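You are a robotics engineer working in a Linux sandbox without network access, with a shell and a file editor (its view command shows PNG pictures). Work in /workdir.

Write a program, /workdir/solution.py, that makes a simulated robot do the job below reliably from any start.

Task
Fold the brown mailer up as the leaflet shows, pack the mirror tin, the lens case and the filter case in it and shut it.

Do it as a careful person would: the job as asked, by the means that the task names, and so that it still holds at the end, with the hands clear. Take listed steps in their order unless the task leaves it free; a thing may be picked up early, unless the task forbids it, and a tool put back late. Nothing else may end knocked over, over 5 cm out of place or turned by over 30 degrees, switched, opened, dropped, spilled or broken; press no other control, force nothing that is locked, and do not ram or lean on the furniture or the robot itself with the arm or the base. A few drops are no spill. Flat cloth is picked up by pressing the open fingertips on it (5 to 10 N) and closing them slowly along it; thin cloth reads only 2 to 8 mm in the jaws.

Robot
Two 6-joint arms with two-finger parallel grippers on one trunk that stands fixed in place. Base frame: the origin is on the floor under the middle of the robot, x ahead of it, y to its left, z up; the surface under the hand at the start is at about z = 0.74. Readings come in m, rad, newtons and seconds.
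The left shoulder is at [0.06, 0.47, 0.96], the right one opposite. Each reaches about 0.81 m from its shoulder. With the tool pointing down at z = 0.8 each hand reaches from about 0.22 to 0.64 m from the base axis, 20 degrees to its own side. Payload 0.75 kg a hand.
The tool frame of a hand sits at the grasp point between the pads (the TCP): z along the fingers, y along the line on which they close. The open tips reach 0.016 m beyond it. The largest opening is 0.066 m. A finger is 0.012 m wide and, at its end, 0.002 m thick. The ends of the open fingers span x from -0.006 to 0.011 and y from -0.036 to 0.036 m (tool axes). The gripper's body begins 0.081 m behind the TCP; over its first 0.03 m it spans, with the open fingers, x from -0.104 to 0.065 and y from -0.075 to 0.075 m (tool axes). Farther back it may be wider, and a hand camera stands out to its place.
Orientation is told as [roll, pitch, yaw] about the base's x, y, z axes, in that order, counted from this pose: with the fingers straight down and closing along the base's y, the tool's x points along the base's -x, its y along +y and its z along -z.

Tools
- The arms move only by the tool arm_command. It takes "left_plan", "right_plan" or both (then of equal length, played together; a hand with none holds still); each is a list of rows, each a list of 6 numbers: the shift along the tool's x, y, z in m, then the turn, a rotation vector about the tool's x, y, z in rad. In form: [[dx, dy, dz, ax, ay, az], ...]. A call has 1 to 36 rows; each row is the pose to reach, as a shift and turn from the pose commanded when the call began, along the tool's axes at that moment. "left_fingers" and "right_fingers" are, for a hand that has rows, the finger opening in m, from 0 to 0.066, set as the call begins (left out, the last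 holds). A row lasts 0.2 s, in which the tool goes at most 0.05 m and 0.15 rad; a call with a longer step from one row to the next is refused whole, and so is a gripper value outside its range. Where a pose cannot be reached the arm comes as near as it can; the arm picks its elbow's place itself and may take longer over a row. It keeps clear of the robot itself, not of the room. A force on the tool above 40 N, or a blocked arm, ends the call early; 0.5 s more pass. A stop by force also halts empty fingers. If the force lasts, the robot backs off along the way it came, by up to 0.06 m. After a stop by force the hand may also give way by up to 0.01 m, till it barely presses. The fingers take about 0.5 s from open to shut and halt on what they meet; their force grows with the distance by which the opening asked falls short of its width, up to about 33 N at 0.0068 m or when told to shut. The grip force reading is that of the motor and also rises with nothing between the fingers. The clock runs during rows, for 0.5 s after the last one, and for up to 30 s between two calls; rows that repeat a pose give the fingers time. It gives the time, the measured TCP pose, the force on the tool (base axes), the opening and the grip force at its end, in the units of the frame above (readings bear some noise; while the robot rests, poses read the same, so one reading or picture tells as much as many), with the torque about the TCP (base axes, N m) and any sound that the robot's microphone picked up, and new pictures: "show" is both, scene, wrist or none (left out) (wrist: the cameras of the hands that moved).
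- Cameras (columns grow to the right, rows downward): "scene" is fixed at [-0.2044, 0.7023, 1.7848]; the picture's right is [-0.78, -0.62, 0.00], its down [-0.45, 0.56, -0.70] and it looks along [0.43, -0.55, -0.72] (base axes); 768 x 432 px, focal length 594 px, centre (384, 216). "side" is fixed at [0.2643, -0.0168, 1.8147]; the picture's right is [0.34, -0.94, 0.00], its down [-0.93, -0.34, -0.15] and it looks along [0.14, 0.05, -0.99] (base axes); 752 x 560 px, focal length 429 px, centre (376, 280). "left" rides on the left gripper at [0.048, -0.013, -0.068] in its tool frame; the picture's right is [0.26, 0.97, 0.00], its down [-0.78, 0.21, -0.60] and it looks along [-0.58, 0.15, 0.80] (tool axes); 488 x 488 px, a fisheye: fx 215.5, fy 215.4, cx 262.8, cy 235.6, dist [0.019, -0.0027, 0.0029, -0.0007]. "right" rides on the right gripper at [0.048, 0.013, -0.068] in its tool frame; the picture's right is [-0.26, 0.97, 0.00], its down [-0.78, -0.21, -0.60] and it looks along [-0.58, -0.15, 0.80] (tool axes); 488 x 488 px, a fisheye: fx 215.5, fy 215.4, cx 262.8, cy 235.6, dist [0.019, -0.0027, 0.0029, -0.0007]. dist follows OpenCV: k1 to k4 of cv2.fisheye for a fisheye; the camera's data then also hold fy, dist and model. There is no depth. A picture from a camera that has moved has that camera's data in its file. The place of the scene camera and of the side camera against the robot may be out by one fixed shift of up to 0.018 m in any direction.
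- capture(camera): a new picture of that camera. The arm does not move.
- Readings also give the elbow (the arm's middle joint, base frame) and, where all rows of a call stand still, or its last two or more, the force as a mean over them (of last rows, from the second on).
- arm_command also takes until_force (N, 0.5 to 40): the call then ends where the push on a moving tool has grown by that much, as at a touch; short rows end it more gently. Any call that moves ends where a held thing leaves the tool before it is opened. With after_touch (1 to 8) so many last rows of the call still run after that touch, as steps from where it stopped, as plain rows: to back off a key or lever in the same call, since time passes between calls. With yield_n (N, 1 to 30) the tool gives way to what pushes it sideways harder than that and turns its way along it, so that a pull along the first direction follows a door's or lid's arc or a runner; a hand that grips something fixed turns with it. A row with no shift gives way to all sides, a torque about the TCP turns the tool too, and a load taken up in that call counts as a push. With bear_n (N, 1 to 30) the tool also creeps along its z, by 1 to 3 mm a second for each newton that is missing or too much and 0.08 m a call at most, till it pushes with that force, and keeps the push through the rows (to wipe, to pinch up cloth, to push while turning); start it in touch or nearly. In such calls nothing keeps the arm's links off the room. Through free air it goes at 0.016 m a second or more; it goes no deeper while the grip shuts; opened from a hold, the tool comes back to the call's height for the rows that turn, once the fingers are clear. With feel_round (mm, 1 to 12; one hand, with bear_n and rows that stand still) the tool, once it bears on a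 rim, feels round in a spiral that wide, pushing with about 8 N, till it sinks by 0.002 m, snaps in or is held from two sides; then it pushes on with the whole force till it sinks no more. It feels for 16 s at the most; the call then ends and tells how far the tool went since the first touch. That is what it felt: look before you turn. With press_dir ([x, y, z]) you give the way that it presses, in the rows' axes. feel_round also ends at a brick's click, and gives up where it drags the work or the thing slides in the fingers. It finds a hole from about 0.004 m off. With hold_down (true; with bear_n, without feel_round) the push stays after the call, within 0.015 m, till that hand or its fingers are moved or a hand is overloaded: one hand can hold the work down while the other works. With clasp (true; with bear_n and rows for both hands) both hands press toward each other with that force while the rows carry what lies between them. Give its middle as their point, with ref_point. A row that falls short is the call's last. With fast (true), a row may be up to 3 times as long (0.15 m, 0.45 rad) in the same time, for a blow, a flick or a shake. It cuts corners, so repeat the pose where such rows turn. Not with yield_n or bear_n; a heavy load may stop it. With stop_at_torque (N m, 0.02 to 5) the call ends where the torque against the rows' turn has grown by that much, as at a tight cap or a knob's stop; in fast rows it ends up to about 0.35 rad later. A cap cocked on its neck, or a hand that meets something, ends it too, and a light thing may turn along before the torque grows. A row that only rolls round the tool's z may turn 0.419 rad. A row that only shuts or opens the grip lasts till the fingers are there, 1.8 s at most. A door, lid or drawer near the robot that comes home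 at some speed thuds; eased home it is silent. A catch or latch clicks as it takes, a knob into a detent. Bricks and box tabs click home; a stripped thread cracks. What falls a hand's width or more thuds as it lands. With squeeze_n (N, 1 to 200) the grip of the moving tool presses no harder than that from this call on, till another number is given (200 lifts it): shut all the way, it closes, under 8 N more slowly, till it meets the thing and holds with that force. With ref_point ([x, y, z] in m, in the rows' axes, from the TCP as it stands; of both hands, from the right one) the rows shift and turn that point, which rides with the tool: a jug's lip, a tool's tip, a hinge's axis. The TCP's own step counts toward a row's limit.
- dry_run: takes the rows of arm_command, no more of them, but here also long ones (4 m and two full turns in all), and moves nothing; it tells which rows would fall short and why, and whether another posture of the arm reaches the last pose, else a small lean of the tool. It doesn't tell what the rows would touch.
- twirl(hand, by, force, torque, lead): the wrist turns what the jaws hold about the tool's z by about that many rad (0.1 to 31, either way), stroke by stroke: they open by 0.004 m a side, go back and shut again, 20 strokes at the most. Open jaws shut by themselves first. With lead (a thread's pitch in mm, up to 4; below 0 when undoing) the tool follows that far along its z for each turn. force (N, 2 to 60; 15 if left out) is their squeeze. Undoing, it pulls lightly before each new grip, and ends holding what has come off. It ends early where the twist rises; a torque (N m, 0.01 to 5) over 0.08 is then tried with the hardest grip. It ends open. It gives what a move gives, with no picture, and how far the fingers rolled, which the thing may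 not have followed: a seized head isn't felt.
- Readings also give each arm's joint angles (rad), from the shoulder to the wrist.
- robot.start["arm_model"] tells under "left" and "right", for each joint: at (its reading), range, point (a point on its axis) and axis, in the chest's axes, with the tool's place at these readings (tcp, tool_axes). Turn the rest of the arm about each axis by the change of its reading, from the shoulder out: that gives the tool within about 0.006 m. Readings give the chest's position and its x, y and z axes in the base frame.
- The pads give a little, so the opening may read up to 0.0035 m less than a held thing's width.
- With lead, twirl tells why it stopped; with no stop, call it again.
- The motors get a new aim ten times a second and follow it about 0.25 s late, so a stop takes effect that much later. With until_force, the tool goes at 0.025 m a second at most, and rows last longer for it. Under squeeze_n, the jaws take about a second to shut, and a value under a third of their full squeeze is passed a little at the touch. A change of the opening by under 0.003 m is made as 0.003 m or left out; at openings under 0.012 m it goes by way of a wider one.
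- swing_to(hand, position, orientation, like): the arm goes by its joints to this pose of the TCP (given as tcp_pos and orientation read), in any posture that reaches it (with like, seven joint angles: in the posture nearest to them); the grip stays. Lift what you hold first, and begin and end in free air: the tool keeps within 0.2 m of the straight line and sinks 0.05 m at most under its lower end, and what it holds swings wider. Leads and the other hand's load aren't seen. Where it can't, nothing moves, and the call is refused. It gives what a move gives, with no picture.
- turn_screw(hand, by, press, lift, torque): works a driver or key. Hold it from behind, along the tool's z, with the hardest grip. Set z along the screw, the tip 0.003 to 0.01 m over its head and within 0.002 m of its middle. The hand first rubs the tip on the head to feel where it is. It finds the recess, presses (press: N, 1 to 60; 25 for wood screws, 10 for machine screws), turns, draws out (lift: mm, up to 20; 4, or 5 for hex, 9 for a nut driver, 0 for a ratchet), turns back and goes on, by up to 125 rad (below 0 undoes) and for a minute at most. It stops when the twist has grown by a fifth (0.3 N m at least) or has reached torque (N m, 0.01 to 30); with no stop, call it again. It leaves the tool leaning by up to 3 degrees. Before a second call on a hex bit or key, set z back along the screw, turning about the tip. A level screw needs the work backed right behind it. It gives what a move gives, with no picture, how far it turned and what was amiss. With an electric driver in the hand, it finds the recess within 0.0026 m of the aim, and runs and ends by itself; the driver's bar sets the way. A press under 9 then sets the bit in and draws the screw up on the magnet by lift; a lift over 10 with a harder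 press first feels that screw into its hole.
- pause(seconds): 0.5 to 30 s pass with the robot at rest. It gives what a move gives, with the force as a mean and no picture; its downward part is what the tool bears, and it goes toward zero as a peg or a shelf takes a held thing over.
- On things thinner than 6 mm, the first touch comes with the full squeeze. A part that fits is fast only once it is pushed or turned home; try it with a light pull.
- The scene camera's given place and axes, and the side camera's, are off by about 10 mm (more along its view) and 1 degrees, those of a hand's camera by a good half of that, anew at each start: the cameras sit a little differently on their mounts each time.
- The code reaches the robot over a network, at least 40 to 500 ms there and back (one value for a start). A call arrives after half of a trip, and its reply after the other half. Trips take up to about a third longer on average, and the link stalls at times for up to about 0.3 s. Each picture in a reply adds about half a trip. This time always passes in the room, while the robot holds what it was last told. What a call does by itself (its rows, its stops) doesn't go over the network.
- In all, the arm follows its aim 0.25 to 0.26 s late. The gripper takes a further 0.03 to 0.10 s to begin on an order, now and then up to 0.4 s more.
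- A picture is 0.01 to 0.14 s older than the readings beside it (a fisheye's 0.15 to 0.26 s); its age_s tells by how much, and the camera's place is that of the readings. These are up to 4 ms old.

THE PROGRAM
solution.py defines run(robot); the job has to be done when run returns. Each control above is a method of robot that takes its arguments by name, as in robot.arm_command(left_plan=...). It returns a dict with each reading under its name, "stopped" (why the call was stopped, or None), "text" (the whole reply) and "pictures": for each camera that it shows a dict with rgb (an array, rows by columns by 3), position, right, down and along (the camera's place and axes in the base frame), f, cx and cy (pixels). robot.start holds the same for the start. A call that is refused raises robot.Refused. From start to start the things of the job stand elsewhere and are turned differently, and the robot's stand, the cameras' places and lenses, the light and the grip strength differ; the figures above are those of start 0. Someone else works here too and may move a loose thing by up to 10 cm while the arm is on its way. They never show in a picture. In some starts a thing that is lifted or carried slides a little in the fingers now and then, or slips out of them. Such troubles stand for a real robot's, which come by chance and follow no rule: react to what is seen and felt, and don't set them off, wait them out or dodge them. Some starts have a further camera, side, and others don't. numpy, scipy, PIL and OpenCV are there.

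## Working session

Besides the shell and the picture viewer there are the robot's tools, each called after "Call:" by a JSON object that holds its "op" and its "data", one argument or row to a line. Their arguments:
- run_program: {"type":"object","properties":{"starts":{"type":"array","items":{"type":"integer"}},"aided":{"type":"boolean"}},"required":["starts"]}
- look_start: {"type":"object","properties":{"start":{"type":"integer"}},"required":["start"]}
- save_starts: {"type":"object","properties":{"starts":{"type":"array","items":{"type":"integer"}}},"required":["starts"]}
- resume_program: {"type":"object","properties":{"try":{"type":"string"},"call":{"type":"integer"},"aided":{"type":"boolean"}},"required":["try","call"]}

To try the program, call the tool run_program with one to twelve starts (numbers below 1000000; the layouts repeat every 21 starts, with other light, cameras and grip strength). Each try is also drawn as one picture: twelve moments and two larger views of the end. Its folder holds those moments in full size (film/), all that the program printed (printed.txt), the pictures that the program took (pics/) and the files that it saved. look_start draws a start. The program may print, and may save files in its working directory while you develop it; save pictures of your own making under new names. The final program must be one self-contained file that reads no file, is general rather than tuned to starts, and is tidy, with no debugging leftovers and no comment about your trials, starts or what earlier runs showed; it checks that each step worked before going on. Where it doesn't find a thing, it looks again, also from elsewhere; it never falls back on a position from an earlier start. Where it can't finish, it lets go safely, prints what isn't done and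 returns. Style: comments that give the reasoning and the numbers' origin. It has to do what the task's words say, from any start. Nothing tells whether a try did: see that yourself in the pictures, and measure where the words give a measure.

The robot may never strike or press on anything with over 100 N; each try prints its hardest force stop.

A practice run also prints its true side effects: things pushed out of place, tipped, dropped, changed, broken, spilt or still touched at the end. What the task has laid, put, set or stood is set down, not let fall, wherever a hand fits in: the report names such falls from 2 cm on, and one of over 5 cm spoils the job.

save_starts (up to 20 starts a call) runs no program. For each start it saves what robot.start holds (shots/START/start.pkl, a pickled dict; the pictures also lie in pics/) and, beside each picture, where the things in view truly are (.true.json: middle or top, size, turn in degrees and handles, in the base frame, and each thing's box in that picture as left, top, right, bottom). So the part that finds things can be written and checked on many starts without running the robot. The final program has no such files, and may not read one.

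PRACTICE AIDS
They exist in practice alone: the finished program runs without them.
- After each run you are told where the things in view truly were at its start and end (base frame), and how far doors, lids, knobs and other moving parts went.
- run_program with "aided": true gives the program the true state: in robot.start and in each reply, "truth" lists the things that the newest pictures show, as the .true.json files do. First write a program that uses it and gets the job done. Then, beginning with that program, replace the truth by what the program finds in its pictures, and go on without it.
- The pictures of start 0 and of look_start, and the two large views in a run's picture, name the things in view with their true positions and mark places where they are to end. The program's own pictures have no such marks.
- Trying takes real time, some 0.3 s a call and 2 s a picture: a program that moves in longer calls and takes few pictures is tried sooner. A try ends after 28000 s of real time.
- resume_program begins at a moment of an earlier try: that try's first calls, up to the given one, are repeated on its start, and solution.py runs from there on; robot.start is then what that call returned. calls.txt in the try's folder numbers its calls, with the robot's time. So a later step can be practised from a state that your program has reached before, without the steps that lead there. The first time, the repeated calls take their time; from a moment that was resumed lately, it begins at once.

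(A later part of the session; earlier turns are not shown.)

```bash
cd /workdir && cat src/d_view.py src/e_fit.py
```

```text
# ------------------------------------------------------------------------------------------------------------ seeing

class View:
    """A picture of a hand's camera, with its colours counted from the table's so that the light's cast drops out.

    warm is log(red / blue), rosy is log(red / green), light is the log of the brightness.
    """

    def __init__(self, arm, reply):
        self.arm, self.lens = arm, reply['pictures'][arm.hand]
        self.q = np.delete(A(reply[arm.hand + '_joint angles']), 2)
        self.opening = reply[arm.hand + '_grip_width'] * 1000
        p, R = forward(arm.hand, self.q)
        u, _, v = np.linalg.svd(np.column_stack([self.lens[key] for key in ('right', 'down', 'along')]))
        self.told_mount = R.T @ (A(self.lens['position']) * 1000 - p), R.T @ u @ v
        self.locate()
        self.rgb = cv2.GaussianBlur(self.lens['rgb'].astype(np.float32), (0, 0), .7)
        log = np.log(self.rgb + 8)
        maps = np.dstack([log[..., 0] - log[..., 2], log[..., 0] - log[..., 1], log.mean(2)])
        spots = sample(maps, self.project(grid((280, 560), (-450, 450), 10, TABLE))).reshape(-1, 3)
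        spots = spots[spots[:, 2] > np.percentile(spots[:, 2], 95) - .7]
        bare = spots[abs(spots[:, 0] - np.percentile(spots[:, 0], 25)) < .1]     # card is warmer, and the lesser part
        self.maps = maps - np.median(bare, 0).astype(np.float32)

    def mount(self, change):
        return self.told_mount[0] + change[:3], rot(change[3:]) @ self.told_mount[1]

    def seat(self, offsets, change):
        (p, R), (t, M) = forward(self.arm.hand, self.q + offsets), self.mount(change)
        return p + R @ t, R @ M

    def locate(self):
        self.pose = self.seat(self.arm.offsets, self.arm.mount)

    def bend(self, angle):
        """The fisheye's radius, in focal lengths, for an angle off its axis. The polynomial holds to the corners only."""
        return angle * np.polyval([*self.lens['dist'][::-1], 1], np.minimum(angle, 1.6) ** 2)

    def project(self, points, pose=None):
        p, R = pose or self.pose
        local = (points - p) @ R
        radius = np.hypot(local[..., 0], local[..., 1]) + 1e-9
        scale = self.bend(np.arctan2(radius, local[..., 2])) / radius
        return local[..., :2] * scale[..., None] * [self.lens['f'], self.lens['fy']] + [self.lens['cx'], self.lens['cy']]


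def grid(x_range, y_range, step, z):
    x, y = np.meshgrid(np.arange(*x_range, step), np.arange(*y_range, step), indexing='ij')
    return np.dstack([x, y, np.full(x.shape, z)]).astype(float)


def sample(image, pixels):
    """The image at these pixels; outside it, a value that reads as black."""
    pixels = np.clip(pixels, -9, 9999).astype(np.float32)
    return cv2.remap(image, pixels[..., 0], pixels[..., 1], cv2.INTER_LINEAR, borderValue=(0, 0, -9))


DARK = -.95         # the black fingers and arms are darker than this against the table
WARM = .165         # halfway between the table in the card's glow and the brightest card


def find_edges(view, pixels, normals, reach, contrast):
    """The best edge along each normal, as its pixel and its strength. contrast rates the maps inside and outside."""
    steps = np.arange(-reach - 1.5, reach + 1.51, .5)
    profile = sample(view.maps, pixels[:, None] + steps[:, None] * normals[:, None])
    steps = steps[3:-3]
    strength = contrast(profile[:, :-6], profile[:, 6:]) * np.exp(-.5 * (steps / (1.5 * reach)) ** 2)
    k, i = np.clip(strength.argmax(1), 1, len(steps) - 2), np.arange(len(pixels))
    before, best, after = strength[i, k - 1], strength[i, k], strength[i, k + 1]
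    offset = steps[k] + .5 * np.clip(.5 * (before - after) / (before - 2 * best + after - 1e-9), -1, 1)
    return pixels + offset[:, None] * normals, best


def image_normals(view, pose, points, along, out):
    pixels = view.project(points, pose)
    tangent = view.project(points + .1 * along, pose) - pixels
    normals = unit(tangent[:, ::-1] * [1, -1] + 1e-12)
    return pixels, normals * np.sign(((view.project(points + .1 * out, pose) - pixels) * normals).sum(1))[:, None]


def track(match, spread, reaches):
    """Fits changes of known spread to edges that are searched anew over ever shorter reaches (px).

    match(x, reach) returns the function that gives the distances to the edges found. Gives the changes, their
    information matrix and the last distances.
    """
    x, steps = np.zeros(len(spread)), np.diag(spread) / 1000
    for reach in reaches:
        distances, scale = match(x, reach), max(.6, reach / 4)
        for _ in range(3):
            r = distances(x)
            J = np.column_stack([distances(x + step) - r for step in steps]) / np.diag(steps)
            weights = .25 / (scale ** 2 + r ** 2)       # neighbouring points err alike, so four count as one
            information = J.T @ (J * weights[:, None]) + np.diag(spread ** -2.)
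            x = x - np.linalg.solve(information, J.T @ (weights * r) + x / spread ** 2)
    return x, information, distances(x)


def rim_points(frames, which):
    return np.einsum('nij,nj->ni', frames[0][RIM_PANEL[which]], RIM_POINT[which]) + frames[1][RIM_PANEL[which]]


def outline(view, pose, frames):
    """The rim points at which the mailer ends against the background: their numbers, pixels and outward normals."""
    R, points = frames[0][RIM_PANEL], rim_points(frames, slice(None))
    rays = points - pose[0]
    out, face = np.einsum('nij,nj->ni', R, RIM_OUT), R[:, :, 2] * np.sign(RIM_POINT[:, 2:])
    which = np.flatnonzero((rays * out).sum(1) * (rays * face).sum(1) < 0)
    along = np.einsum('nij,nj->ni', R[which], RIM_ALONG[which])
    rays, aside = unit(rays[which]), unit(np.cross(rays[which], along))
    aside *= np.sign((aside * (out + face)[which]).sum(1))[:, None]
    free = np.ones(len(which), bool)
    for gap in (.02, .003):         # rad: about 4 px and 1 px
        free[free] = np.isinf(cast(frames, pose[0], (rays + gap * aside)[free]))
    return which[free], *image_normals(view, pose, points[which[free]], along[free], aside[free])


def card_contrast(inside, outside):
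    lit = (outside[..., 2] > DARK) & (inside[..., 2] > DARK - .4) & (inside[..., 0] > WARM / 2)
    return np.where(lit, inside[..., 0] - outside[..., 0], 0)


def fit_mailer(views, state, loose, slop, reaches):
    """Fits the entries of the state named in loose (name: spread) and each camera's pose (slop: mm, degrees).

    Gives the state, the cameras' poses and the share of the outline that lies on edges.
    """
    def unpack(x):
        poses = [(view.pose[0] + c[:3], rot(c[3:]) @ view.pose[1])
                 for view, c in zip(views, x[len(loose):].reshape(-1, 6))]
        return dict(state, **{name: state[name] + change for name, change in zip(loose, x)}), poses

    def match(x, reach):
        now, poses = unpack(x)
        frames, found = placed(now), []
        seen.clear()
        for view, pose in zip(views, poses):
            which, pixels, normals = outline(view, pose, frames)
            edges, strength = find_edges(view, pixels, normals, reach, card_contrast)
            good = strength > .1
            found.append((which[good], edges[good], normals[good]))
            seen.append(np.sum(sample(view.maps, (pixels + 2 * normals)[None])[..., 2] > DARK))

        def distances(x):
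            now, poses = unpack(x)
            frames = placed(now)
            return np.concatenate([((view.project(rim_points(frames, which), pose) - edges) * normals).sum(1)
                                   for view, pose, (which, edges, normals) in zip(views, poses, found)])
        return distances

    seen = []
    spread = A([*loose.values()] + ([slop[0]] * 3 + [np.radians(slop[1])] * 3) * len(views), float)
    x, _, distances = track(match, spread, reaches)
    return *unpack(x), np.sum(abs(distances) < 1.2) / max(sum(seen), 60)


def follow_mailer(views, before, changes, far=False):
    """The mailer after a step that was to make these changes, and the share of its outline that lies on edges.

    First its silhouette is moved till it covers the most card, then its outline is fitted. far searches the table.
    """
    expected, loose = dict(before, **changes), {'front', 'back', 'lid', 'tuck'} | set(changes) & set(HINGES)
    cards = []
    for view in views:
        warm, _, light = np.moveaxis(view.maps, -1, 0)
        # What is dark and not warm may be a finger in front of the card, so it counts for nothing.
        cards.append(np.clip((warm - WARM) / .05, -1. * (light > DARK + .35), 1) * (light > 2 * DARK))

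    def merit(state):
        """In pixels. A crease leaves its expected angle only for more than the model's faults could gain."""
        doubt = sum(min(abs(state[name] - expected[name]), 40) * 3 if name in loose else 200 * (state[name] != expected[name])
                    for name in HINGES)
        return sum(card[footprint(state, view.project, card.shape) > 0].sum() for view, card in zip(views, cards)) - doubt

    def moved(state, **shifts):
        return dict(state, **{name: state[name] + shift for name, shift in shifts.items()})

    def climb(state, steps, names):
        best = merit(state)
        for step in steps:
            last = None
            while best != last:
                last = best
                for name, sign in product(names, (1, -1)):
                    trial = moved(state, **{name: sign * step / (2 if name == 'yaw' else 1)})
                    best, state = max((best, state), (merit(trial), trial), key=lambda pair: pair[0])
        return state

    def settle(state):
        for options in [[side_wall(hand, angles) for angles in (HALF_UP, SPRUNG, LOCKED)] for hand in HANDS] + [
                [{name: angle} for angle in range(-20, 101, 12)] for name in HINGES]:
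            state = max([state] + [dict(state, **option) for option in options], key=merit)
        # An outer wall stands only if the inner one is hooked over the ears.
        held = {name: angle for hand in HANDS if state[hand + ' outer'] > 75 for name, angle in side_wall(hand, LOCKED).items()}
        spreads = {name: 5 if name in loose or state[name] != expected[name] else 1 for name in HINGES if name not in held}
        state = climb(dict(state, **held), (6, 2), [*PLACE, *(name for name in spreads if spreads[name] > 1)])
        state, _, share = fit_mailer(views, state, dict(spreads, x=6, y=6, yaw=3), (1.5, .4), (8, 5, 3, 3))
        return state, share

    guesses = [expected, before]
    if far:
        shifts = product(range(-120, 121, 40), range(-160, 161, 40), range(-60, 61, 20))
        guesses = sorted((moved(guess, x=x, y=y, yaw=yaw) for (x, y, yaw), guess in product(shifts, guesses)), key=merit)[-8:]
    guesses = sorted((climb(guess, (24, 10, 4), PLACE) for guess in guesses), key=merit)
    return max(map(settle, guesses[-3 if far else -1:]), key=lambda found: found[1])


def finger_edges(opening):
    """Points on the fingers' straight edges (tool axes), the edges' directions, and the way out of the finger."""
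    points, along, out = [], [], []
    for side in (-1, 1):
        # The tip's end, the pad's far edge and the back's near edge, with y counted from the pad's tip.
        for a, b, stops in (((8.5, -.2, 16), (-1.2, -.2, 16), np.linspace(.25, .75, 6)),
                            ((-1.2, -.2, 16), (-17.2, 4.1, -30), np.linspace(.06, 1, 14)),
                            ((15.9, 17, -20), (8.5, 1.8, 16), np.linspace(.2, .92, 12))):
            a, b = ((A(end) + [0, opening / 2, 0]) * [1, side, 1] for end in (a, b))
            for u in stops:
                points.append(a + (b - a) * u)
                along.append(unit(b - a))
                out.append(side)
    return A(points), A(along), A(out)


def fit_mount(views):
    """Where the camera truly sits on its hand, from the fingers' outlines: the change and its information matrix."""
    points, along, side = finger_edges(OPEN)

    def match(x, reach):
        found = []
        for view in views:
            pixels = view.project(points, view.mount(x))
            tangent = view.project(points + .1 * along, view.mount(x)) - pixels
            normals = unit(tangent[:, ::-1] * [-1, 1]) * side[:, None]
            edges, strength = find_edges(view, pixels, normals, reach, lambda inside, outside: np.where(
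                inside[..., 2] < DARK / 2, np.exp(outside[..., 2]) - np.exp(inside[..., 2]), 0))
            found.append((edges, normals * (strength > .2)[:, None] / np.sqrt(len(views))))
        return lambda x: np.concatenate([((view.project(points, view.mount(x)) - edges) * normals).sum(1)
                                         for view, (edges, normals) in zip(views, found)])

    return track(match, A([5.] * 3 + [.007] * 3), (35, 30, 20, 12, 8, 5, 3, 3))[:2]


def calibrate(arms, mounts, sightings, places):
    """Finds the joints' offsets, the cameras' mounts and the blank's places that explain all sightings together.

    A sighting is (view, number of the blank's place, the camera's pose in the blank's frame). Gives the places and
    each sighting's miss in mm.
    """
    def misses(x):
        out = []
        for view, number, (p_seen, R_seen) in sightings:
            own, (px, py, yaw) = x[12 * HANDS.index(view.arm.hand):][:12], x[24 + 3 * number:][:3]
            p, R = view.seat(own[:6], own[6:])
            R_blank = R @ R_seen.T
            out.append(np.r_[p - R_blank @ p_seen - [px, py, TABLE], rot_vector(R_blank @ rot_z(-yaw)) * 250])
        return A(out)

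    def residuals(x):
        # The offsets' spread is the told 2 to 6 degrees of the hand, most of which lies in the light wrist.
        priors = [np.r_[own[:6] / A([.015, .015, .015, .04, .04, .04]),
                        np.linalg.cholesky(mounts[hand][1]).T @ (own[6:] - mounts[hand][0])]
                  for hand, own in zip(HANDS, x[:24].reshape(2, 12))]
        return np.concatenate([misses(x).ravel(), *priors, (x[24:] - np.ravel(places)) / 100])

    start = np.concatenate([np.r_[arms[hand].offsets, arms[hand].mount] for hand in HANDS] + [np.ravel(places)])
    x = least_squares(residuals, start, x_scale='jac', loss='soft_l1', f_scale=2).x
    for hand, own in zip(HANDS, x[:24].reshape(2, 12)):
        arms[hand].offsets, arms[hand].mount = own[:6], own[6:]
    return x[24:].reshape(-1, 3), np.linalg.norm(misses(x), axis=1)


class Plan:
    """The table from above, put together from views."""
    X, Y = (60, 820), (-620, 720)

    def __init__(self, views, step, height, dark=DARK):
        self.step, self.points = step, grid(self.X, self.Y, step, TABLE + height)
        self.layers = A([sample(view.maps, view.project(self.points)) for view in views])
        # The view that spends most pixels on a cell counts by far the most. Those by a finger are of no sure colour.
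        rays = A([view.pose[0] - self.points for view in views])
        self.weights = (1e5 * rays[..., 2] / np.linalg.norm(rays, axis=-1) ** 3) ** 2 * A(
            [cv2.erode((layer[..., 2] > dark).astype(np.uint8), np.ones((3, 3))) for layer in self.layers])

    def mean(self, feature):
        """A feature of the colours, over the views that see each cell; 0 where none does."""
        return ((feature(*np.moveaxis(self.layers, -1, 0)) * self.weights).sum(0)
                / (self.weights.sum(0) + 1e-12)).astype(np.float32)

    def cell(self, points):
        """Column and row."""
        return (points[..., 1::-1] - [self.Y[0], self.X[0]]) / self.step

    def best(self, scores):
        """The best of {turn: map of scores}, as x, y, turn, score."""
        turn = max(scores, key=lambda turn: scores[turn].max())
        i = np.unravel_index(scores[turn].argmax(), scores[turn].shape)
        return *self.points[i][:2], turn, scores[turn][i]


def find_blank(views):
    """The flat blank at any place and turn, or None."""
    plan = Plan(views, 5, CARD)
    card = plan.mean(lambda warm, rosy, light: np.clip((warm - WARM) / .05, -1, 1))
    scores = {}
    for yaw in range(-180, 180, 4):
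        shape = footprint(flat_mailer(0, 0, yaw), lambda p: p[..., 1::-1] / plan.step + 56, (113, 113))
        scores[yaw] = cv2.filter2D(card, -1, shape / shape.sum(), borderType=cv2.BORDER_CONSTANT)
    x, y, yaw, score = plan.best(scores)
    return flat_mailer(x, y, yaw) if score > .45 else None


# Length, width, whether round, the height at which its colour shows, and that colour as a number from 0 to 1.
# The cases are coloured all over; the tin's bright side mirrors the table, so only its grey top stands out.
THINGS = {
    'lens case': (46, 46, False, 8, lambda warm, rosy, light: np.clip((-warm - .35) / .4, 0, 1)),
    'filter case': (58, 40, False, 8, lambda warm, rosy, light: np.clip((rosy - .3) / .3, 0, 1)),
    'mirror tin': (50, 50, True, 16, lambda warm, rosy, light: np.clip(-warm / .14, 0, 1) * (abs(rosy) < .25))}
THING_HEIGHT = 16.


def find_thing(name, views, allowed, packed=False):
    """x, y and the direction of the thing's length, or None. allowed tells at which points it may lie."""
    length, width, disc, height, colour = THINGS[name]
    plan = Plan(views, 2, height + CARD * packed, DARK - 1.5 * packed)      # it is dark between the walls
    plan.layers[..., 0] -= WARM * packed        # and the ground is card there
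    own, foreign = plan.mean(colour), 1 - plan.mean(lambda *c: 1 - colour(*c))
    cases = plan.mean(lambda *c: THINGS['lens case'][4](*c) + THINGS['filter case'][4](*c))
    # Its colour has to end at its edge. A case has a white label, and the tin is not to be taken for that.
    u, v = np.moveaxis(grid((-50, 51), (-50, 51), plan.step, 0)[..., :2], -1, 0)
    scores, allowed = {}, allowed(plan.points[..., :2])
    for turn in [0] if disc else range(0, 90 if length == width else 180, 3):
        c, s = cs(turn)
        edge = np.hypot(u, v) - length / 2 if disc else np.maximum(abs(u * c + v * s) - length / 2,
                                                                   abs(v * c - u * s) - width / 2)
        body = np.clip(.5 - edge / 2, 0, 1) * (edge > (-99 if disc else -7))
        ring, label = np.clip(.5 + edge / 2, 0, 1) * (edge < 12), 1. * (edge < (0 if disc else -14))
        scores[turn] = (cv2.filter2D(own, -1, body / body.sum()) - cv2.filter2D(foreign, -1, ring / ring.sum())
                        - cv2.filter2D(cases, -1, label / label.sum()) * (4 if disc else .5)) * allowed
    x, y, turn, score = plan.best(scores)
    return A([x, y, turn]) if score > .25 else None
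```

```bash
cd /workdir && cat src/z_dev.py src/z_exp1.py src/z_e2.py && cat lg.py tr.py lib.py fake.py x6.py x4.py
```

```text
# ---- development only
import pickle, time, traceback, os
np.set_printoptions(precision=2, suppress=True, linewidth=200)
NAMES={'front':'front wall','back':'back wall','lid':'lid','tuck':'tuck flap'}
for _h in HANDS:
    for _a,_b in (('front ear','front ear'),('back ear','back ear'),('wing','lid wing'),('outer','outer wall'),('top','wall top'),('inner','inner wall')): NAMES[f'{_h} {_a}']=f'{_h} {_b}'
SHORT={n:''.join(w[0] for w in n.split()) for n in HINGES}
class Dev:
    T={}; calls=0; n=0; log=[]; fresh=set(); tag=''; views=[]; shares=[]; stage=0; score=0
def note(*a):
    with open('log.txt','a') as f: print(*a,file=f)
def absorb(r):
    t=r.get('truth')
    if t is None: return
    for x in (t['things'] if isinstance(t,dict) else t):
        n=x['name'].replace('brown mailer ',''); Dev.T[n]=x; Dev.fresh.add(n)
def true_mailer():
    if 'brown mailer' not in Dev.T: return None
    m=Dev.T['brown mailer']; s=flat_mailer(m['centre'][0]*1e3,m['centre'][1]*1e3,m['yaw'])
    for n,t in NAMES.items():
        if t in Dev.T: s[n]=float(Dev.T[t]['now'])
    return s
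def true_thing(name):
    t=Dev.T.get(name); return A([t['centre'][0]*1e3,t['centre'][1]*1e3,t['yaw']]) if t else np.zeros(3)
def brief(s,stale=False): return '%.0f %.0f %.0f '%(s['x'],s['y'],s['yaw'])+' '.join('%s%.0f%s'%(SHORT[n],s[n],'?' if stale and NAMES[n] not in Dev.fresh else '') for n in HINGES if abs(s[n])>2.5)
def freeze(v): return dict(hand=v.arm.hand,lens=v.lens,q=v.q,opening=v.opening,offsets=v.arm.offsets,mount=v.arm.mount)
def thaw(d,arm=None):
    if arm is None: arm=Arm(d['hand']); arm.offsets,arm.mount=d['offsets'],d['mount']
    h=d['hand']; return View(arm,{'pictures':{h:d['lens']},h+'_joint angles':np.insert(d['q'],2,0),h+'_grip_width':d['opening']/1e3})
def keep(kind,views,**k):
    pickle.dump(dict(views=[freeze(v) for v in views],T=dict(Dev.T),fresh=set(Dev.fresh),truth=true_mailer(),call=Dev.calls,**k),open('%s_%03d.pkl'%(kind,Dev.calls),'wb'))
_call=Rig.call
def call(self,name,**k):
    try: r=_call(self,name,**k)
    except Trouble as t: note('REFUSED',t); raise
    Dev.calls+=1; absorb(r)
    fr=[f for f in traceback.extract_stack() if f.name not in('call','play','move','go','<module>','wrapper','pictures','pictures_from')][-1]
    Dev.log.append(dict(n=Dev.calls,where='%s:%d'%(fr.name,fr.lineno),t=r['time_s'],stopped=r['stopped'],heard=re.findall(r'heard:.*',r['text']),
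        **{h:dict(q=self.joints(h),off=self.arms[h].offsets,goal=self.arms[h].goal,push=self.arms[h].push,F=r[h+'_wrist_force'],M=r[h+'_torque'],w=self.opening(h),moved=h+'_plan' in k) for h in HANDS},truth=true_mailer()))
    if r['stopped'] or 'out of reach' in r['text']: note('  STOP',Dev.calls,Dev.log[-1]['where'],str(r['stopped'] or re.findall('.*out of reach.*',r['text']))[:130])
    if any('click' not in h for h in Dev.log[-1]['heard']): note('  HEARD',Dev.calls,Dev.log[-1]['where'],Dev.log[-1]['heard'])
    return r
Rig.call=call
def film(rig):
    if Dev.T:
        for cam in ('scene','side'):
            try: absorb(rig.robot.capture(camera=cam)); Dev.calls+=1
            except rig.robot.Refused: pass
def checkpoint(job):
    pickle.dump(dict(arms={h:a.__dict__ for h,a in job.rig.arms.items()},job={k:v for k,v in job.__dict__.items() if k not in('rig','sightings')},T=Dev.T,calls=Dev.calls,stage=Dev.stage),open('state_%03d.pkl'%Dev.calls,'wb'))
    pickle.dump(Dev.log,open('trace.pkl','wb'))
_follow=follow_mailer
def follow_mailer(views,*a):
    r=_follow(views,*a); Dev.views+=views; Dev.shares.append(round(float(r[1]),2)); return r
_best=Plan.best
def best(s,sc):
    r=_best(s,sc); Dev.score=r[3]; return r
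Plan.best=best
_look=Job.look
def look(self,changes):
    Dev.fresh=set(); Dev.views=[]; Dev.shares=[]; before=dict(self.mailer)
    try: _look(self,changes)
    finally:
        film(self.rig); t,m=true_mailer(),self.mailer; keep('look',Dev.views,before=before,changes=changes,fit=m,step=Dev.tag); checkpoint(self)
        err=' '.join('%s%+.0f'%(SHORT[n],m[n]-t[n]) for n in HINGES if abs(m[n]-t[n])>4 and NAMES[n] in Dev.fresh) if t else ''
        note(Dev.calls,'%.0fs'%self.rig.last['time_s'],Dev.tag,brief(t or m),'|',' '.join('%.0f'%wrap(m[k]-t[k]) for k in PLACE) if t else '',err,*Dev.shares)
Job.look=look
_attempt=Job.attempt
def attempt(self,step,hand):
    Dev.tag=getattr(step,'func',step).__name__+' '+hand[0]
    def logged(*a):
        try: return step(*a)
        except Trouble as t: note('  TROUBLE',Dev.calls,t,[f.name for f in traceback.extract_tb(t.__traceback__)][1:4]); raise
    _attempt(self,logged,hand)
Job.attempt=attempt
_find=find_thing
def find_thing(name,views,allowed,packed=False):
    r=_find(name,views,allowed,packed)
    if not packed:
        if len(views)==1: keep('hover',views,name=name)
        note('  %s%d'%(name[:4],len(views)),None if r is None else (r-true_thing(name)*[1,1,0 if not Dev.T else 1]).round().tolist(),'%.2f'%Dev.score)
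    elif name=='mirror tin': keep('inside',views)
    return r
_calibrate=calibrate
def calibrate(arms,mounts,sightings,places):
    r=_calibrate(arms,mounts,sightings,places); Dev.cal='%d %.1f %.1f'%(len(sightings),np.median(r[1]),r[1].max()); return r
_survey=Job.survey
def survey(self,views=()):
    V=_survey(self,views); keep('survey',V); Dev.tag='survey '+Dev.cal; return V
Job.survey=survey
_inside=Job.look_inside
def look_inside(self):
    _inside(self); m=true_mailer(); checkpoint(self)
    note('  inside',{n[:4]:p.round().tolist() for n,p in self.packed.items()},[(n[:4],*(rot_z(-m['yaw'])@(A(Dev.T[n]['centre'])*1e3-[m['x'],m['y'],740])).round().tolist(),round(wrap(Dev.T[n]['yaw']-m['yaw']))) for n in self.packed] if m else '')
Job.look_inside=look_inside
def run(robot):
    job=Job(robot); absorb(robot.start)
    if RESUME:
        d=pickle.load(open(RESUME[int(os.getcwd().split('start')[-1])],'rb'))
        for h in HANDS: job.rig.arms[h].__dict__.update(d['arms'][h])
        job.__dict__.update(d['job']); Dev.T=d['T']; Dev.calls=d['calls']; Dev.stage=d['stage']
    try:
        for Dev.stage in range(Dev.stage,len(STAGES)): STAGES[Dev.stage][1](job)
        print('done',job.rig.last['time_s'])
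    except Trouble as t: print('STOPPED',t,STAGES[Dev.stage][0],Dev.calls)
    finally: pickle.dump(Dev.log,open('trace.pkl','wb'))
def run(robot):
    job=Job(robot); restore(job,RESUME)
    try: job.step(raise_back,'right')
    except Trouble as t: print(t,job.rig.last['text'][:700]); print(np.degrees(job.rig.joints('left')),np.degrees(inverse('left',*job.rig.arms['left'].command)))
import sys,re
# compact log: only changed hinges are shown
def show(run,a=0,b=9999):
    print('==',run); prev={}
    for l in open(f'runs/{run}/log.txt'):
        l=l.rstrip(); m=re.match(r'(\d+) (\d+s) (.*?) (-?\d+ -?\d+ -?\d+) ((?:[a-z]+-?\d+ ?)*) ?\| ?(.*)',l)
        if m:
            n=int(m[1]); cur=dict(re.findall(r'([a-z]+)(-?\d+)',m[5]))
            ch=' '.join(k+cur.get(k,'0') for k in {**prev,**cur} if abs(int(cur.get(k,0))-int(prev.get(k,0)))>2); prev={k:(cur.get(k,0) if abs(int(cur.get(k,0))-int(prev.get(k,0)))>2 else prev.get(k,0)) for k in {**prev,**cur}}
            l='%s %s %s %s|%s'%(m[1],m[3],m[4],ch,re.sub(r'^-?\d+ -?\d+ -?\d+','',m[6]).replace(' 0.',' .'))
        else: n=show.n
        show.n=n
        if a<=n<=b: print(l.replace('.0,',',').replace('.0]',']').replace(', ',',').replace("'",''))
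for x in sys.argv[1:]:
    p=x.split(':'); show.n=0; show(p[0],*map(int,p[1:]))
exec(open('lib.py').read())
run,a,b=sys.argv[1],int(sys.argv[2]),int(sys.argv[3]); L=pickle.load(open(f'runs/{run}/trace.pkl','rb')); keys=sys.argv[4].split(',') if len(sys.argv)>4 else None
for e in L:
    if a<=e['n']<=b:
        t=e['truth']; out='%d %s '%(e['n'],e['where'])
        for h in HANDS:
            d=e[h]
            if d['moved'] and d['goal'] is not None:
                S=Side(None,h,t or spot(390,0)); p,R=forward(h,d['q']+d['off'])
                out+='%s lag%s F%s w%.0f q5:%.0f '%(h[0],(S.axes.T@(p-d['goal'][0])).round().astype(int).tolist(),(S.axes.T@d['F']).round().astype(int).tolist(),d['w'],np.degrees(d['q'][4]))
        if t: out+='| %.0f %.0f %.0f '%(t['x'],t['y'],t['yaw'])+' '.join('%s%.0f'%(SHORT[n],t[n]) for n in HINGES if (SHORT[n] in keys if keys else abs(t[n])>1.5))
        print(out.replace(', ',','),e['stopped'] or '',*e['heard'])
import sys,os,pickle,json,glob,time
for _f in sorted(glob.glob('/workdir/src/[a-y]_*.py')): exec(open(_f).read())
from PIL import Image
np.set_printoptions(precision=2, suppress=True, linewidth=200)
def start_views(s):
    d=pickle.load(open(f'shots/{s}/start.pkl','rb')); return [View(Arm(h),d) for h in HANDS]
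def start_truth(s):
    T={}
    for f in glob.glob(f'shots/{s}/pics/*.true.json'):
        for t in json.load(open(f))['things']: T[t['name']]=t
    return T
def tile(ims,cols,name,sc=1):
    ims=[np.dstack([i]*3) if i.ndim==2 else i for i in ims]; ims=[cv2.resize(np.clip(i,0,255).astype(np.uint8),None,fx=sc,fy=sc,interpolation=cv2.INTER_AREA if sc<1 else cv2.INTER_CUBIC) for i in ims]
    h=max(i.shape[0] for i in ims);w=max(i.shape[1] for i in ims); W=np.zeros((h*((len(ims)+cols-1)//cols),w*cols,3),np.uint8)
    for k,i in enumerate(ims): W[k//cols*h:k//cols*h+i.shape[0],k%cols*w:k%cols*w+i.shape[1]]=i
    Image.fromarray(W).save(f'v/{name}.png')
def fake_view(hand,pose):
    v=start_views(16)[HANDS.index(hand)]; v.q=inverse(hand,*pose[:2]); v.locate(); return v
def finger_mask(hand):
    f=f'v/mask_{hand}.npy'
    if not os.path.exists(f): np.save(f,np.mean([start_views(s)[HANDS.index(hand)].maps[...,2]<DARK for s in range(20)],0))
    return np.load(f)
def draw(v,state,im,pose=None,col=(0,255,0),sc=1):
    pose=pose or v.pose; fr=placed(state); P=rim_points(fr,slice(None)); d=np.linalg.norm(P-pose[0],axis=1); vis=cast(fr,pose[0],unit(P-pose[0]))>d-2
    for u in v.project(P[vis],pose): cv2.circle(im,tuple(np.round((u+.5)*sc*16-8).astype(int)),6,col,-1,cv2.LINE_AA,4)
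    return im
def folded(n,x=390,y=0):
    s=flat_mailer(x,y,-90)
    if n>=1: s['back']=85
    if n>=2: s['front']=85
    for h in HANDS:
        if n>=3: s[h+' front ear']=s[h+' back ear']=89
        if n>=4: s[h+' outer']=s[h+' top']=s[h+' inner']=s['back']=s['front']=90
        if n>=5: s[h+' wing']=93; s['tuck']=50
    if n>=6: s['lid']=s['tuck']=90
    return s
exec(open('/workdir/src/z_dev.py').read())
def load(path):
    d=pickle.load(open(path,'rb')); arms={}
    for x in d['views']:
        a=arms.setdefault(x['hand'],Arm(x['hand'])); a.offsets,a.mount=x['offsets'],x['mount']
    d['V']=[thaw(x,arms[x['hand']]) for x in d['views']]; return d
def plan_image(V,step=3,h=0):
    p=Plan(V,step,h); L=A([sample(v.rgb,v.project(p.points)) for v in V]); return ((L*p.weights[...,None]).sum(0)/(p.weights.sum(0)[...,None]+1e-12))[::-1,::-1],p
exec(open('lib.py').read())
import traceback
from scipy.spatial import cKDTree
def hexa(c, n):
    U = np.stack(np.meshgrid(*[np.linspace(0, 1, k) for k in n], indexing='ij'), -1).reshape(-1, 3); U = U[((U == 0) | (U == 1)).any(1)]
    r = A(c[0]) * (1 - U[:, 2:]) + A(c[1]) * U[:, 2:]
    return np.c_[r[:, 0] + (r[:, 1] - r[:, 0]) * U[:, 0], r[:, 2] + (r[:, 3] - r[:, 2]) * U[:, 1], r[:, 4]]
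_hp={}
def hand_parts(h, w):
    if (h,w) in _hp: return _hp[h,w]
    g = w/2; s = MIRROR[h]; P = {}
    f = np.vstack([hexa(((-1.2, 8.5, g, g + 2.2, 16), (-17.2, 18, g + 4.3, g + 21.4, -30)), (4, 3, 14)), hexa(((-17.2, 18, g + 4.3, g + 21.4, -30), (-27, 30, g + 7, g + 33, -60)), (7, 5, 7)), hexa(((-27, 30, g + 7, g + 33, -60), (-22, 22, g + 5, g + 36, -81)), (7, 5, 4))])
    P['f+'] = f; P['f-'] = f * [1, -1, 1]
    P['rail'] = hexa(((-32, 28, -75, 75, -81), (-32, 28, -75, 75, -113)), (8, 18, 5))
    P['body'] = hexa(((-30, 30, -35, 35, -113), (-30, 30, -35, 35, -215)), (6, 6, 9))
    P['d405'] = np.vstack([hexa(((-104, -62, -22, 22, -100), (-98, -56, -22, 22, -138)), (6, 6, 5)), hexa(((-62, -30, -14, 14, -115), (-62, -30, -14, 14, -140)), (4, 3, 3))])
    P['fish'] = hexa(((36, 65, 13 * s - 14, 13 * s + 14, -62), (36, 65, 13 * s - 14, 13 * s + 14, -92)), (5, 5, 5))
    _hp[h,w]=(np.vstack(list(P.values())),sum([[k]*len(v) for k,v in P.items()],[])); return _hp[h,w]
def cloud(h,pose,w): P,n=hand_parts(h,round(w)); return pose[0]+P@pose[1].T,n
def to_mailer(state,W):
    R,t=placed(state); L=np.einsum('pni,pij->pnj',W[None]-t[:,None],R); d=(np.einsum('pnj,pkj->pnk',L,PLANES[...,:3])-PLANES[:,None,:,3]).max(2)
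    p,i=np.unravel_index(d.argmin(),d.shape); return d[p,i],list(PANELS)[p],i
class Fake:
    class Refused(Exception): pass
    def __init__(s,poses):
        s.pose=dict(poses); s.w={h:66. for h in HANDS}; s.t=0; s.rec=[]; s.start=s.reply(); s.grip=None
    def reply(s):
        r=dict(stopped=None,text='',time_s=s.t,pictures={})
        for h in HANDS: r[h+'_joint angles']=np.insert(inverse(h,*s.pose[h]),2,0); r[h+'_grip_width']=s.w[h]/1e3
        return r
    def pause(s,seconds): s.t+=seconds; return s.reply()
    def arm_command(s,**k):
        st=[f for f in traceback.extract_stack() if f.name not in('call','play','move','go','arm_command','<module>')]; fr=st[-1]
        base=dict(s.pose); H=[h for h in HANDS if h+'_plan' in k]; n=len(k[H[0]+'_plan']); assert n<=36
        for h in H:
            if h+'_fingers' in k: s.w[h]=k[h+'_fingers']*1e3 if (k[h+'_fingers']>0 or not s.grip) else s.grip
        rows=[]
        for i in range(n):
            for h in H:
                r=A(k[h+'_plan'][i]); new=(base[h][0]+base[h][1]@r[:3]*1e3,base[h][1]@rot(r[3:])); d=strides([s.pose[h],new])[0]; assert d[0]<50 and d[1]<.15,d
                s.pose[h]=new
            rows.append(dict(s.pose))
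        s.t+=n*.2+.8; s.rec.append((fr.name,fr.lineno,H,rows,dict(s.w))); return s.reply()
def fake_rig(place,pose=None):
    ps={h:Side(None,h,place).tip(*(pose or HOME))[:2] for h in HANDS}; f=Fake(ps); rig=Rig(f)
    for h in HANDS: rig.take_over(h); rig.arms[h].command=ps[h]; rig.arms[h].slack=lambda q:(np.zeros(6),np.full(6,1e-9))
    return f,rig
def report(f,states,lim=4,tips=False):
    for name,line,H,rows,w in f.rec:
        out={}
        def worst(k,d,txt):
            if k not in out or d<out[k][0]: out[k]=(d,txt)
        for row in rows:
            C={h:cloud(h,row[h],w[h]) for h in HANDS}
            d=cKDTree(C['left'][0]).query(C['right'][0],distance_upper_bound=30)[0].min()
            if d<20: worst('hands',d,'')
            for h in H:
                W,n=C[h]; q=inverse(h,*row[h]); far=np.linalg.norm(W-row[h][0],axis=1)>w[h]/2+22
                if q[4]<.22: worst(h[0]+'sing',np.degrees(q[4]),'')
                m=np.min([q-JOINT_LOW,JOINT_HIGH-q])
                if m<.1: worst(h[0]+'lim',np.degrees(m),'')
                if W[far,2].min()-TABLE<lim: worst(h[0]+'table',W[far,2].min()-TABLE,n[np.flatnonzero(far)[W[far,2].argmin()]])
                d=np.maximum(W[:,0]-180,W[:,2]-830).min()
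                if d<15: worst(h[0]+'stand',d,'')
                for j,S in enumerate(states):
                    d,p,i=to_mailer(S,W)
                    if d<lim: worst('%s%d'%(h[0],j),d,'%s/%s@%.0f'%(n[i],p,16-((W[i]-row[h][0])@row[h][1])[2]))
        if out: print(' ',name,line,'|'.join('%s %.0f %s'%(k,*v) for k,v in out.items()))
def check(step,hand,before,after,lim=4):
    f,rig=fake_rig(before); step(Side(rig,hand,before),Side(rig,OTHER[hand],before),before)
    rig.move({h:Side(rig,h,before).tip(*HOME) for h in HANDS},dict.fromkeys(HANDS,66),travel=True)
    print(step.__name__,hand,'%.0fs'%f.t); report(f,[before,after],lim)
exec(open('fake.py').read())
def st(n,**k): return dict(folded(n),**k)
check(shut_lid,'left',st(5),st(5,lid=45,tuck=95),3)
check(seat_side,'left',st(4),st(4),6)
for n,x,h in (('lens case',24,'left'),('mirror tin',-24,'right')):
    f=partial(push_to_end,n,(x,16)); f.__name__='p'; check(f,h,st(4),st(4),10)
m=st(5); F=Side(None,'left',m)
def parts(pose,w,S):
    W,n=cloud('left',pose,w); n=A(n); out=[]
    for k in sorted(set(n)):
        d,p,i=to_mailer(S,W[n==k])
        if d<12: out.append('%s/%s %.1f@%.0f'%(k,p,d,16-((W[n==k][i]-pose[0])@pose[1])[2]))
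    return out
fl=lambda lid,tuck:F.tip(tuck_point(-15,lid,tuck,32,-3),rot_x(np.interp(lid,(0,45),(20,0)))@aim(0,66),27)
for l,t in ((0,50),(0,68),(3,84),(14,88),(25,90),(35,92),(45,95)): print(l,t,parts(fl(l,t),54,st(5,lid=l,tuck=t)))
exec(open('fake.py').read())
def st(n,**k): return dict(folded(n),**k)
def both(**k): return {f'{h} {a.replace("_"," ")}':v for h in HANDS for a,v in k.items()}
def named(f,n): f.__name__=n; return f
C=[(crease_wing,st(0),315),(lift_back,st(0,**both(wing=16)),315),(lift_back,st(0,back=20),315),(fold_back,st(0,back=40),315),(fold_back,st(0,back=70),315),(crease_front,st(1),390),(lift_front,st(1,front=12),390),(fold_front,st(1,front=43),390),
(fold_ears,st(2,lid=10,**both(front_ear=-22)),390),(lean_lid,st(3,lid=10,back=74,**both(wing=16)),390),(crease_side,st(3),390),(lift_side,st(3),390),(roll_side,st(3,**both(outer=41,top=10,inner=8)),390),(roll_side,st(3,**both(outer=50,top=32,inner=72)),390),
(lock_side,st(4),390),(seat_side,st(4),390),(named(partial(push_to_end,'lens case',(24,16)),'push'),st(4),390),(named(partial(push_to_end,'mirror tin',(-24,16)),'push'),st(4),390),(fold_wing,st(4,lid=-5,**both(wing=-15)),390),(fold_wing,st(4,lid=8),390),(fold_tuck,st(4,lid=-5),390),(shut_lid,st(5,lid=-5),390),(shut_lid,st(5,lid=82,tuck=97),390)]
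for step,m,x in C:
    if len(sys.argv)>1 and step.__name__ not in sys.argv[1:]: continue
    bad=[];el=9;w=9;lim=9;jump=0
    for (dx,dy),dw in product([(24*c,24*s) for c,s in map(cs,range(0,360,45))],(-6,6)):
        M=dict(m,**about(pivot(spot(x,0))+[dx,dy],-90+dw)); f,rig=fake_rig(spot(x,0))
        try: step(Side(rig,'left',M),Side(rig,'right',M),M)
        except Trouble as t: bad.append((round(dx),round(dy),dw)); continue
        for name,line,H,rows,_ in f.rec:
            for h in H:
                Q=A([inverse(h,*r[h]) for r in rows])
                el=min(el,Q[:,2].min()) if 0 else min(el,(UPPER_ARM+FOREARM-max(np.linalg.norm(r[h][0]-r[h][1][:,2]*200-SHOULDER[h]) for r in rows))/10); w=min(w,Q[:,4].min()); lim=min(lim,np.min([Q-JOINT_LOW,JOINT_HIGH-Q]))
    print(step.__name__,'spare reach %.0f'%(el*10),'wrist %.0f'%np.degrees(w),'limit %.0f'%np.degrees(lim),bad)
```

```bash
cd /workdir && cat x7.py && python3 x7.py 058_start9 058_start12 058_start13 058_start16 2>&1 | cut -c1-170 | head -70; ls runs | tail -40 | tr '\n' ' '
```

```text
exec(open('lib.py').read())
for run in sys.argv[1:]:
    L=pickle.load(open(f'runs/{run}/trace.pkl','rb')); S=[e for e in L if e['where'].startswith('shut_lid')]
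    if not S: continue
    n0=S[0]['n']; f=[p for p in sorted(glob.glob(f'runs/{run}/look_*.pkl')) if int(p[-7:-4])<n0][-1]; d=pickle.load(open(f,'rb')); off={k:d['fit'][k]-d['truth'][k] for k in PLACE}
    print(run)
    for e in S[1:5]:
        h=[h for h in HANDS if e[h]['moved']][0]; x=e[h]; t=e['truth']; m=dict(t,**{k:t[k]+off[k] for k in PLACE}); F=Side(None,h,m); p,R=forward(h,x['q']+x['off'])
        tip=lambda o:F.axes.T@(p+R@[3.6,o*MIRROR[h],16]-F.origin)
        lid=lid_angle(t); B=tip(x['w']/2); Aa=tip(-x['w']/2); c,n=cs(lid+t['tuck']); v=B-lid_point(0,lid,LID); r=-v[1]*n+v[2]*c; g=v[1]*-c+v[2]*-n
        c,n=cs(lid); u=Aa-lid_point(0,lid,0); s=-u[1]*n+u[2]*c; g2=-u[1]*c-u[2]*n
        print('  ',e['n'],'lid %.0f tuck %.0f | front r %.0f gap %.0f | rear s %.0f gap %.0f | tilt %.0f w %.0f'%(lid,t['tuck'],r,-g,s,-g2,np.degrees(np.arctan2((Aa-B)[2],(Aa-B)[1])),x['w']),'box %.0f %.0f %.0f'%tuple(t[k]-d['truth'][k] for k in PLACE),'lag',(F.axes.T@(p-x['goal'][0])).round().tolist())
058_start9
   473 lid 49 tuck 92 | front r 25 gap 3 | rear s 61 gap 10 | tilt -0 w 54 box 0 0 0 lag [0.0, -0.0, 0.0]
   474 lid 50 tuck 110 | front r 26 gap 2 | rear s 60 gap 4 | tilt 1 w 44 box 1 0 0 lag [-2.0, -5.0, 1.0]
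   475 lid 70 tuck 107 | front r 27 gap 2 | rear s 62 gap 3 | tilt 21 w 44 box 1 0 0 lag [-2.0, -6.0, -0.0]
   476 lid 68 tuck 104 | front r 28 gap 14 | rear s 56 gap 2 | tilt 10 w 60 box 1 0 0 lag [-1.0, 1.0, 0.0]
058_start12
   550 lid 52 tuck 91 | front r 22 gap 5 | rear s 62 gap 12 | tilt -0 w 54 box 0 0 0 lag [-1.0, -2.0, -1.0]
   551 lid 55 tuck 105 | front r 20 gap 3 | rear s 62 gap 5 | tilt 1 w 44 box 4 -2 -2 lag [-2.0, -7.0, -1.0]
   552 lid 72 tuck 88 | front r 21 gap 4 | rear s 71 gap 7 | tilt 22 w 44 box 12 -6 -6 lag [-5.0, -5.0, 4.0]
   553 lid 72 tuck 62 | front r 32 gap 6 | rear s 67 gap 3 | tilt 10 w 60 box 12 -6 -6 lag [-1.0, -1.0, 0.0]
058_start13
   512 lid 53 tuck 87 | front r 18 gap 4 | rear s 61 gap 15 | tilt -0 w 55 box 0 0 0 lag [0.0, -1.0, 0.0]
   513 lid 56 tuck 91 | front r 20 gap 3 | rear s 67 gap 5 | tilt 0 w 44 box 11 -7 -5 lag [-3.0, -5.0, 0.0]
   514 lid 74 tuck 86 | front r 22 gap 3 | rear s 70 gap 4 | tilt 21 w 43 box 11 -7 -5 lag [-3.0, -5.0, -1.0]
   515 lid 72 tuck 62 | front r 32 gap 4 | rear s 66 gap 2 | tilt 10 w 61 box 11 -7 -5 lag [-0.0, -0.0, -0.0]
058_start16
   535 lid 54 tuck 91 | front r 20 gap 4 | rear s 60 gap 11 | tilt -1 w 54 box 0 0 0 lag [-0.0, -2.0, -3.0]
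   536 lid 57 tuck 91 | front r 21 gap 2 | rear s 65 gap 3 | tilt 0 w 44 box 11 -6 -5 lag [-2.0, -5.0, -3.0]
   537 lid 73 tuck 88 | front r 22 gap 3 | rear s 69 gap 5 | tilt 21 w 44 box 11 -6 -5 lag [-3.0, -4.0, 1.0]
   538 lid 73 tuck 60 | front r 32 gap 4 | rear s 66 gap 2 | tilt 10 w 60 box 11 -6 -5 lag [-1.0, -2.0, -2.0]
040_start9 041_start9 042_start9 043_start9 044_start9 045_start9 046_start9 047_start9 048_start9 049_start9 050_start9 051_start0 051_start11 051_start15 051_start3 052_start0 052_start11 052_start15 052_start3 053_start15 054_start0 054_start11 054_start15 054_start3 055_start11 056_start11 057_start1 057_start2 057_start4 057_start5 057_start6 057_start7 058_start10 058_start12 058_start13 058_start14 058_start16 058_start17 058_start8 058_start9 
```

```bash
cd /workdir && ls v | tr '\n' ' ' | cut -c1-1500; ls v | grep -i leaf
```

```text
a.png b.png f_19_0.png f_19_1.png f_19_10.png f_19_11.png f_19_12.png f_19_13.png f_19_14.png f_19_15.png f_19_16.png f_19_17.png f_19_18.png f_19_19.png f_19_2.png f_19_20.png f_19_21.png f_19_22.png f_19_23.png f_19_3.png f_19_4.png f_19_5.png f_19_6.png f_19_7.png f_19_8.png f_19_9.png f_t2_0.png f_t2_1.png f_t2_10.png f_t2_11.png f_t2_12.png f_t2_13.png f_t2_14.png f_t2_15.png f_t2_16.png f_t2_17.png f_t2_18.png f_t2_19.png f_t2_2.png f_t2_20.png f_t2_21.png f_t2_22.png f_t2_23.png f_t2_3.png f_t2_4.png f_t2_5.png f_t2_6.png f_t2_7.png f_t2_8.png f_t2_9.png f_t5_0.png f_t5_1.png f_t5_10.png f_t5_11.png f_t5_12.png f_t5_13.png f_t5_14.png f_t5_15.png f_t5_16.png f_t5_17.png f_t5_18.png f_t5_19.png f_t5_2.png f_t5_20.png f_t5_21.png f_t5_22.png f_t5_23.png f_t5_3.png f_t5_4.png f_t5_5.png f_t5_6.png f_t5_7.png f_t5_8.png f_t5_9.png mask_left.npy mask_right.npy out.png scene.png side0.png side1.png 
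```

```bash
cd /workdir && grep -h -n "roll_side\|lock_side\|seat_side\|STOP\|lift_side" runs/058_start{8,10,14}/log.txt | sed -E 's/ (f|b)[0-9]+ / \1 /; s/l(fe|be|w)-?[0-9]+ //g' | cut -c1-170
```

```text
45:322 675s lift_side r 385 3 -90 f b78 rfe94 rbe90 rw12 ro41 rt6 ri13 | 3 1 -0 lbe+44 rbe+5 rt+4 ri-5 1.0
46:348 723s roll_side r 383 3 -91 f b80 rfe90 rbe87 rw12 ro52 rt34 ri71 | 2 1 -0 lbe+43 ro+38 rt+56 ri+19 0.9
47:355 733s seat_side r 383 3 -91 f b83 rfe90 rbe94 rw12 ro52 rt34 ri71 | 3 1 -0 lbe+43 rbe-4 ro+38 rt+56 ri+19 0.91
48:366 754s lock_side r 388 58 -92 f b83 rfe95 rbe77 rw12 ro14 rt32 ri70 | 2 1 -0 lbe+43 0.93
50:391 797s lift_side r 385 1 -90 f b80 rfe95 rbe77 rw12 ro14 rt32 ri70 | 3 1 1 lbe+43 rfe-60 rbe+13 0.93
51:406 825s lift_side r 385 3 -89 f b79 rfe95 rbe77 rw12 ro14 rt32 ri70 | 3 -0 0 lbe+43 rfe-60 rbe+13 0.92
52:421 853s lift_side r 386 4 -89 f b79 rfe95 rbe77 rw12 ro15 rt32 ri70 | 3 0 1 lbe+43 rfe-60 rbe+13 rt-4 ri+5 0.92
30:247 526s lift_side r 407 1 -84 f b75 rfe94 rbe94 rw-6 ro41 rt9 ri9 | -10 2 -0 lbe+5 ri-6 0.96
31:273 573s roll_side r 407 -4 -84 f b81 rfe89 rbe87 rw-6 ro52 rt43 ri65 | -9 2 -1 ro+38 rt+47 ri+25 0.92
32:280 583s seat_side r 407 -4 -84 f b84 rfe89 rbe94 rw-6 ro52 rt43 ri65 | -9 2 -0 rt+47 ri+25 0.83
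33:  STOP 289 roll_side:1249 stopped in row 4 (right hand): the force on the tool passed its limit at 40 N (the readings are from after the stop); the commande
34:  TROUBLE 289 a hand met too much force ['roll_side', 'go', 'move']
35:300 619s roll_side r 410 2 -84 f b81 rfe94 rbe94 rw-6 ro52 rt71 ri7 | -10 2 -0 rfe-4 rt-81 ri+83 0.95
37:334 675s roll_side r 405 -3 -90 f b88 rfe90 rbe90 rw-6 ro90 rt91 ri89 | -10 2 0 lbe+4 0.96
38:341 684s seat_side r 405 -3 -90 f b88 rfe90 rbe90 rw-6 ro90 rt94 ri85 | -10 2 0 lbe+4 rt-4 ri+5 0.96
40:371 740s lift_side l 404 -5 -90 f b89 lo40 lt9 li9 rfe90 rbe90 rw-6 ro90 rt94 ri85 | -9 1 -0 lbe+4 rt-4 ri+5 0.96
41:395 784s roll_side l 407 -3 -90 f b89 lo90 lt86 li94 rfe90 rbe90 rw-6 ro90 rt94 ri85 | -9 2 -0 lt+4 rt-4 ri+5 0.99
42:402 794s seat_side l 407 -3 -90 f b89 lo90 lt94 li85 rfe90 rbe90 rw-6 ro90 rt94 ri85 | -9 2 -0 lt-4 li+5 rt-4 ri+5 0.98
29:  STOP 211 swing_flap:1094 stopped in row 2 (right hand): the held thing left the tool; the commanded pose is now the measured one
39:331 688s lift_side r 403 12 -90 f b79 rfe90 rbe89 ro40 rt11 ri5 | 4 -9 -1 lfe+22 lbe+18 rfe+5 rbe+6 0.95
40:357 738s roll_side r 409 11 -90 f b81 rfe90 rbe87 ro52 rt39 ri68 | 3 -10 -1 lfe+22 lbe+4 rt+52 ri+30 0.96
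41:  STOP 373 roll_side:1251 stopped in row 3 (right hand): the held thing left the tool; the commanded pose is now the measured one
42:388 792s roll_side r 411 4 -88 f b82 rfe90 rbe86 ro53 rt54 ri57 | 4 -10 -1 lfe+22 rt+34 ri+44 0.93
44:424 852s roll_side r 391 0 -85 f b82 rfe89 rbe86 ro53 rt66 ri46 | 4 -9 -1 lfe+22 lbe+5 rt+20 ri+56 0.95
45:450 901s roll_side r 392 1 -83 f b82 rfe89 rbe89 ro90 rt80 ri99 | 5 -9 -1 lfe+21 rt+10 ri-9 0.95
47:467 924s seat_side r 387 9 -89 f b88 rfe89 rbe89 ro90 rt95 ri85 | 3 -10 -1 lfe+21 rt-5 ri+5 0.97
49:497 981s lift_side l 388 7 -89 f b89 lo34 lt16 li10 rfe89 rbe89 ro90 rt95 ri85 | 4 -9 -1 lfe+4 rt-5 ri+5 0.97
50:523 1030s roll_side l 390 7 -91 f b89 lo90 lt79 li100 rfe89 rbe89 ro90 rt94 ri85 | 4 -9 -1 lt+11 li-10 rt-4 ri+5 0.99
51:530 1040s seat_side l 390 8 -91 f b89 lo90 lt94 li85 rfe89 rbe89 ro90 rt94 ri85 | 4 -10 -1 lt-4 li+5 rt-4 ri+5 0.98
```

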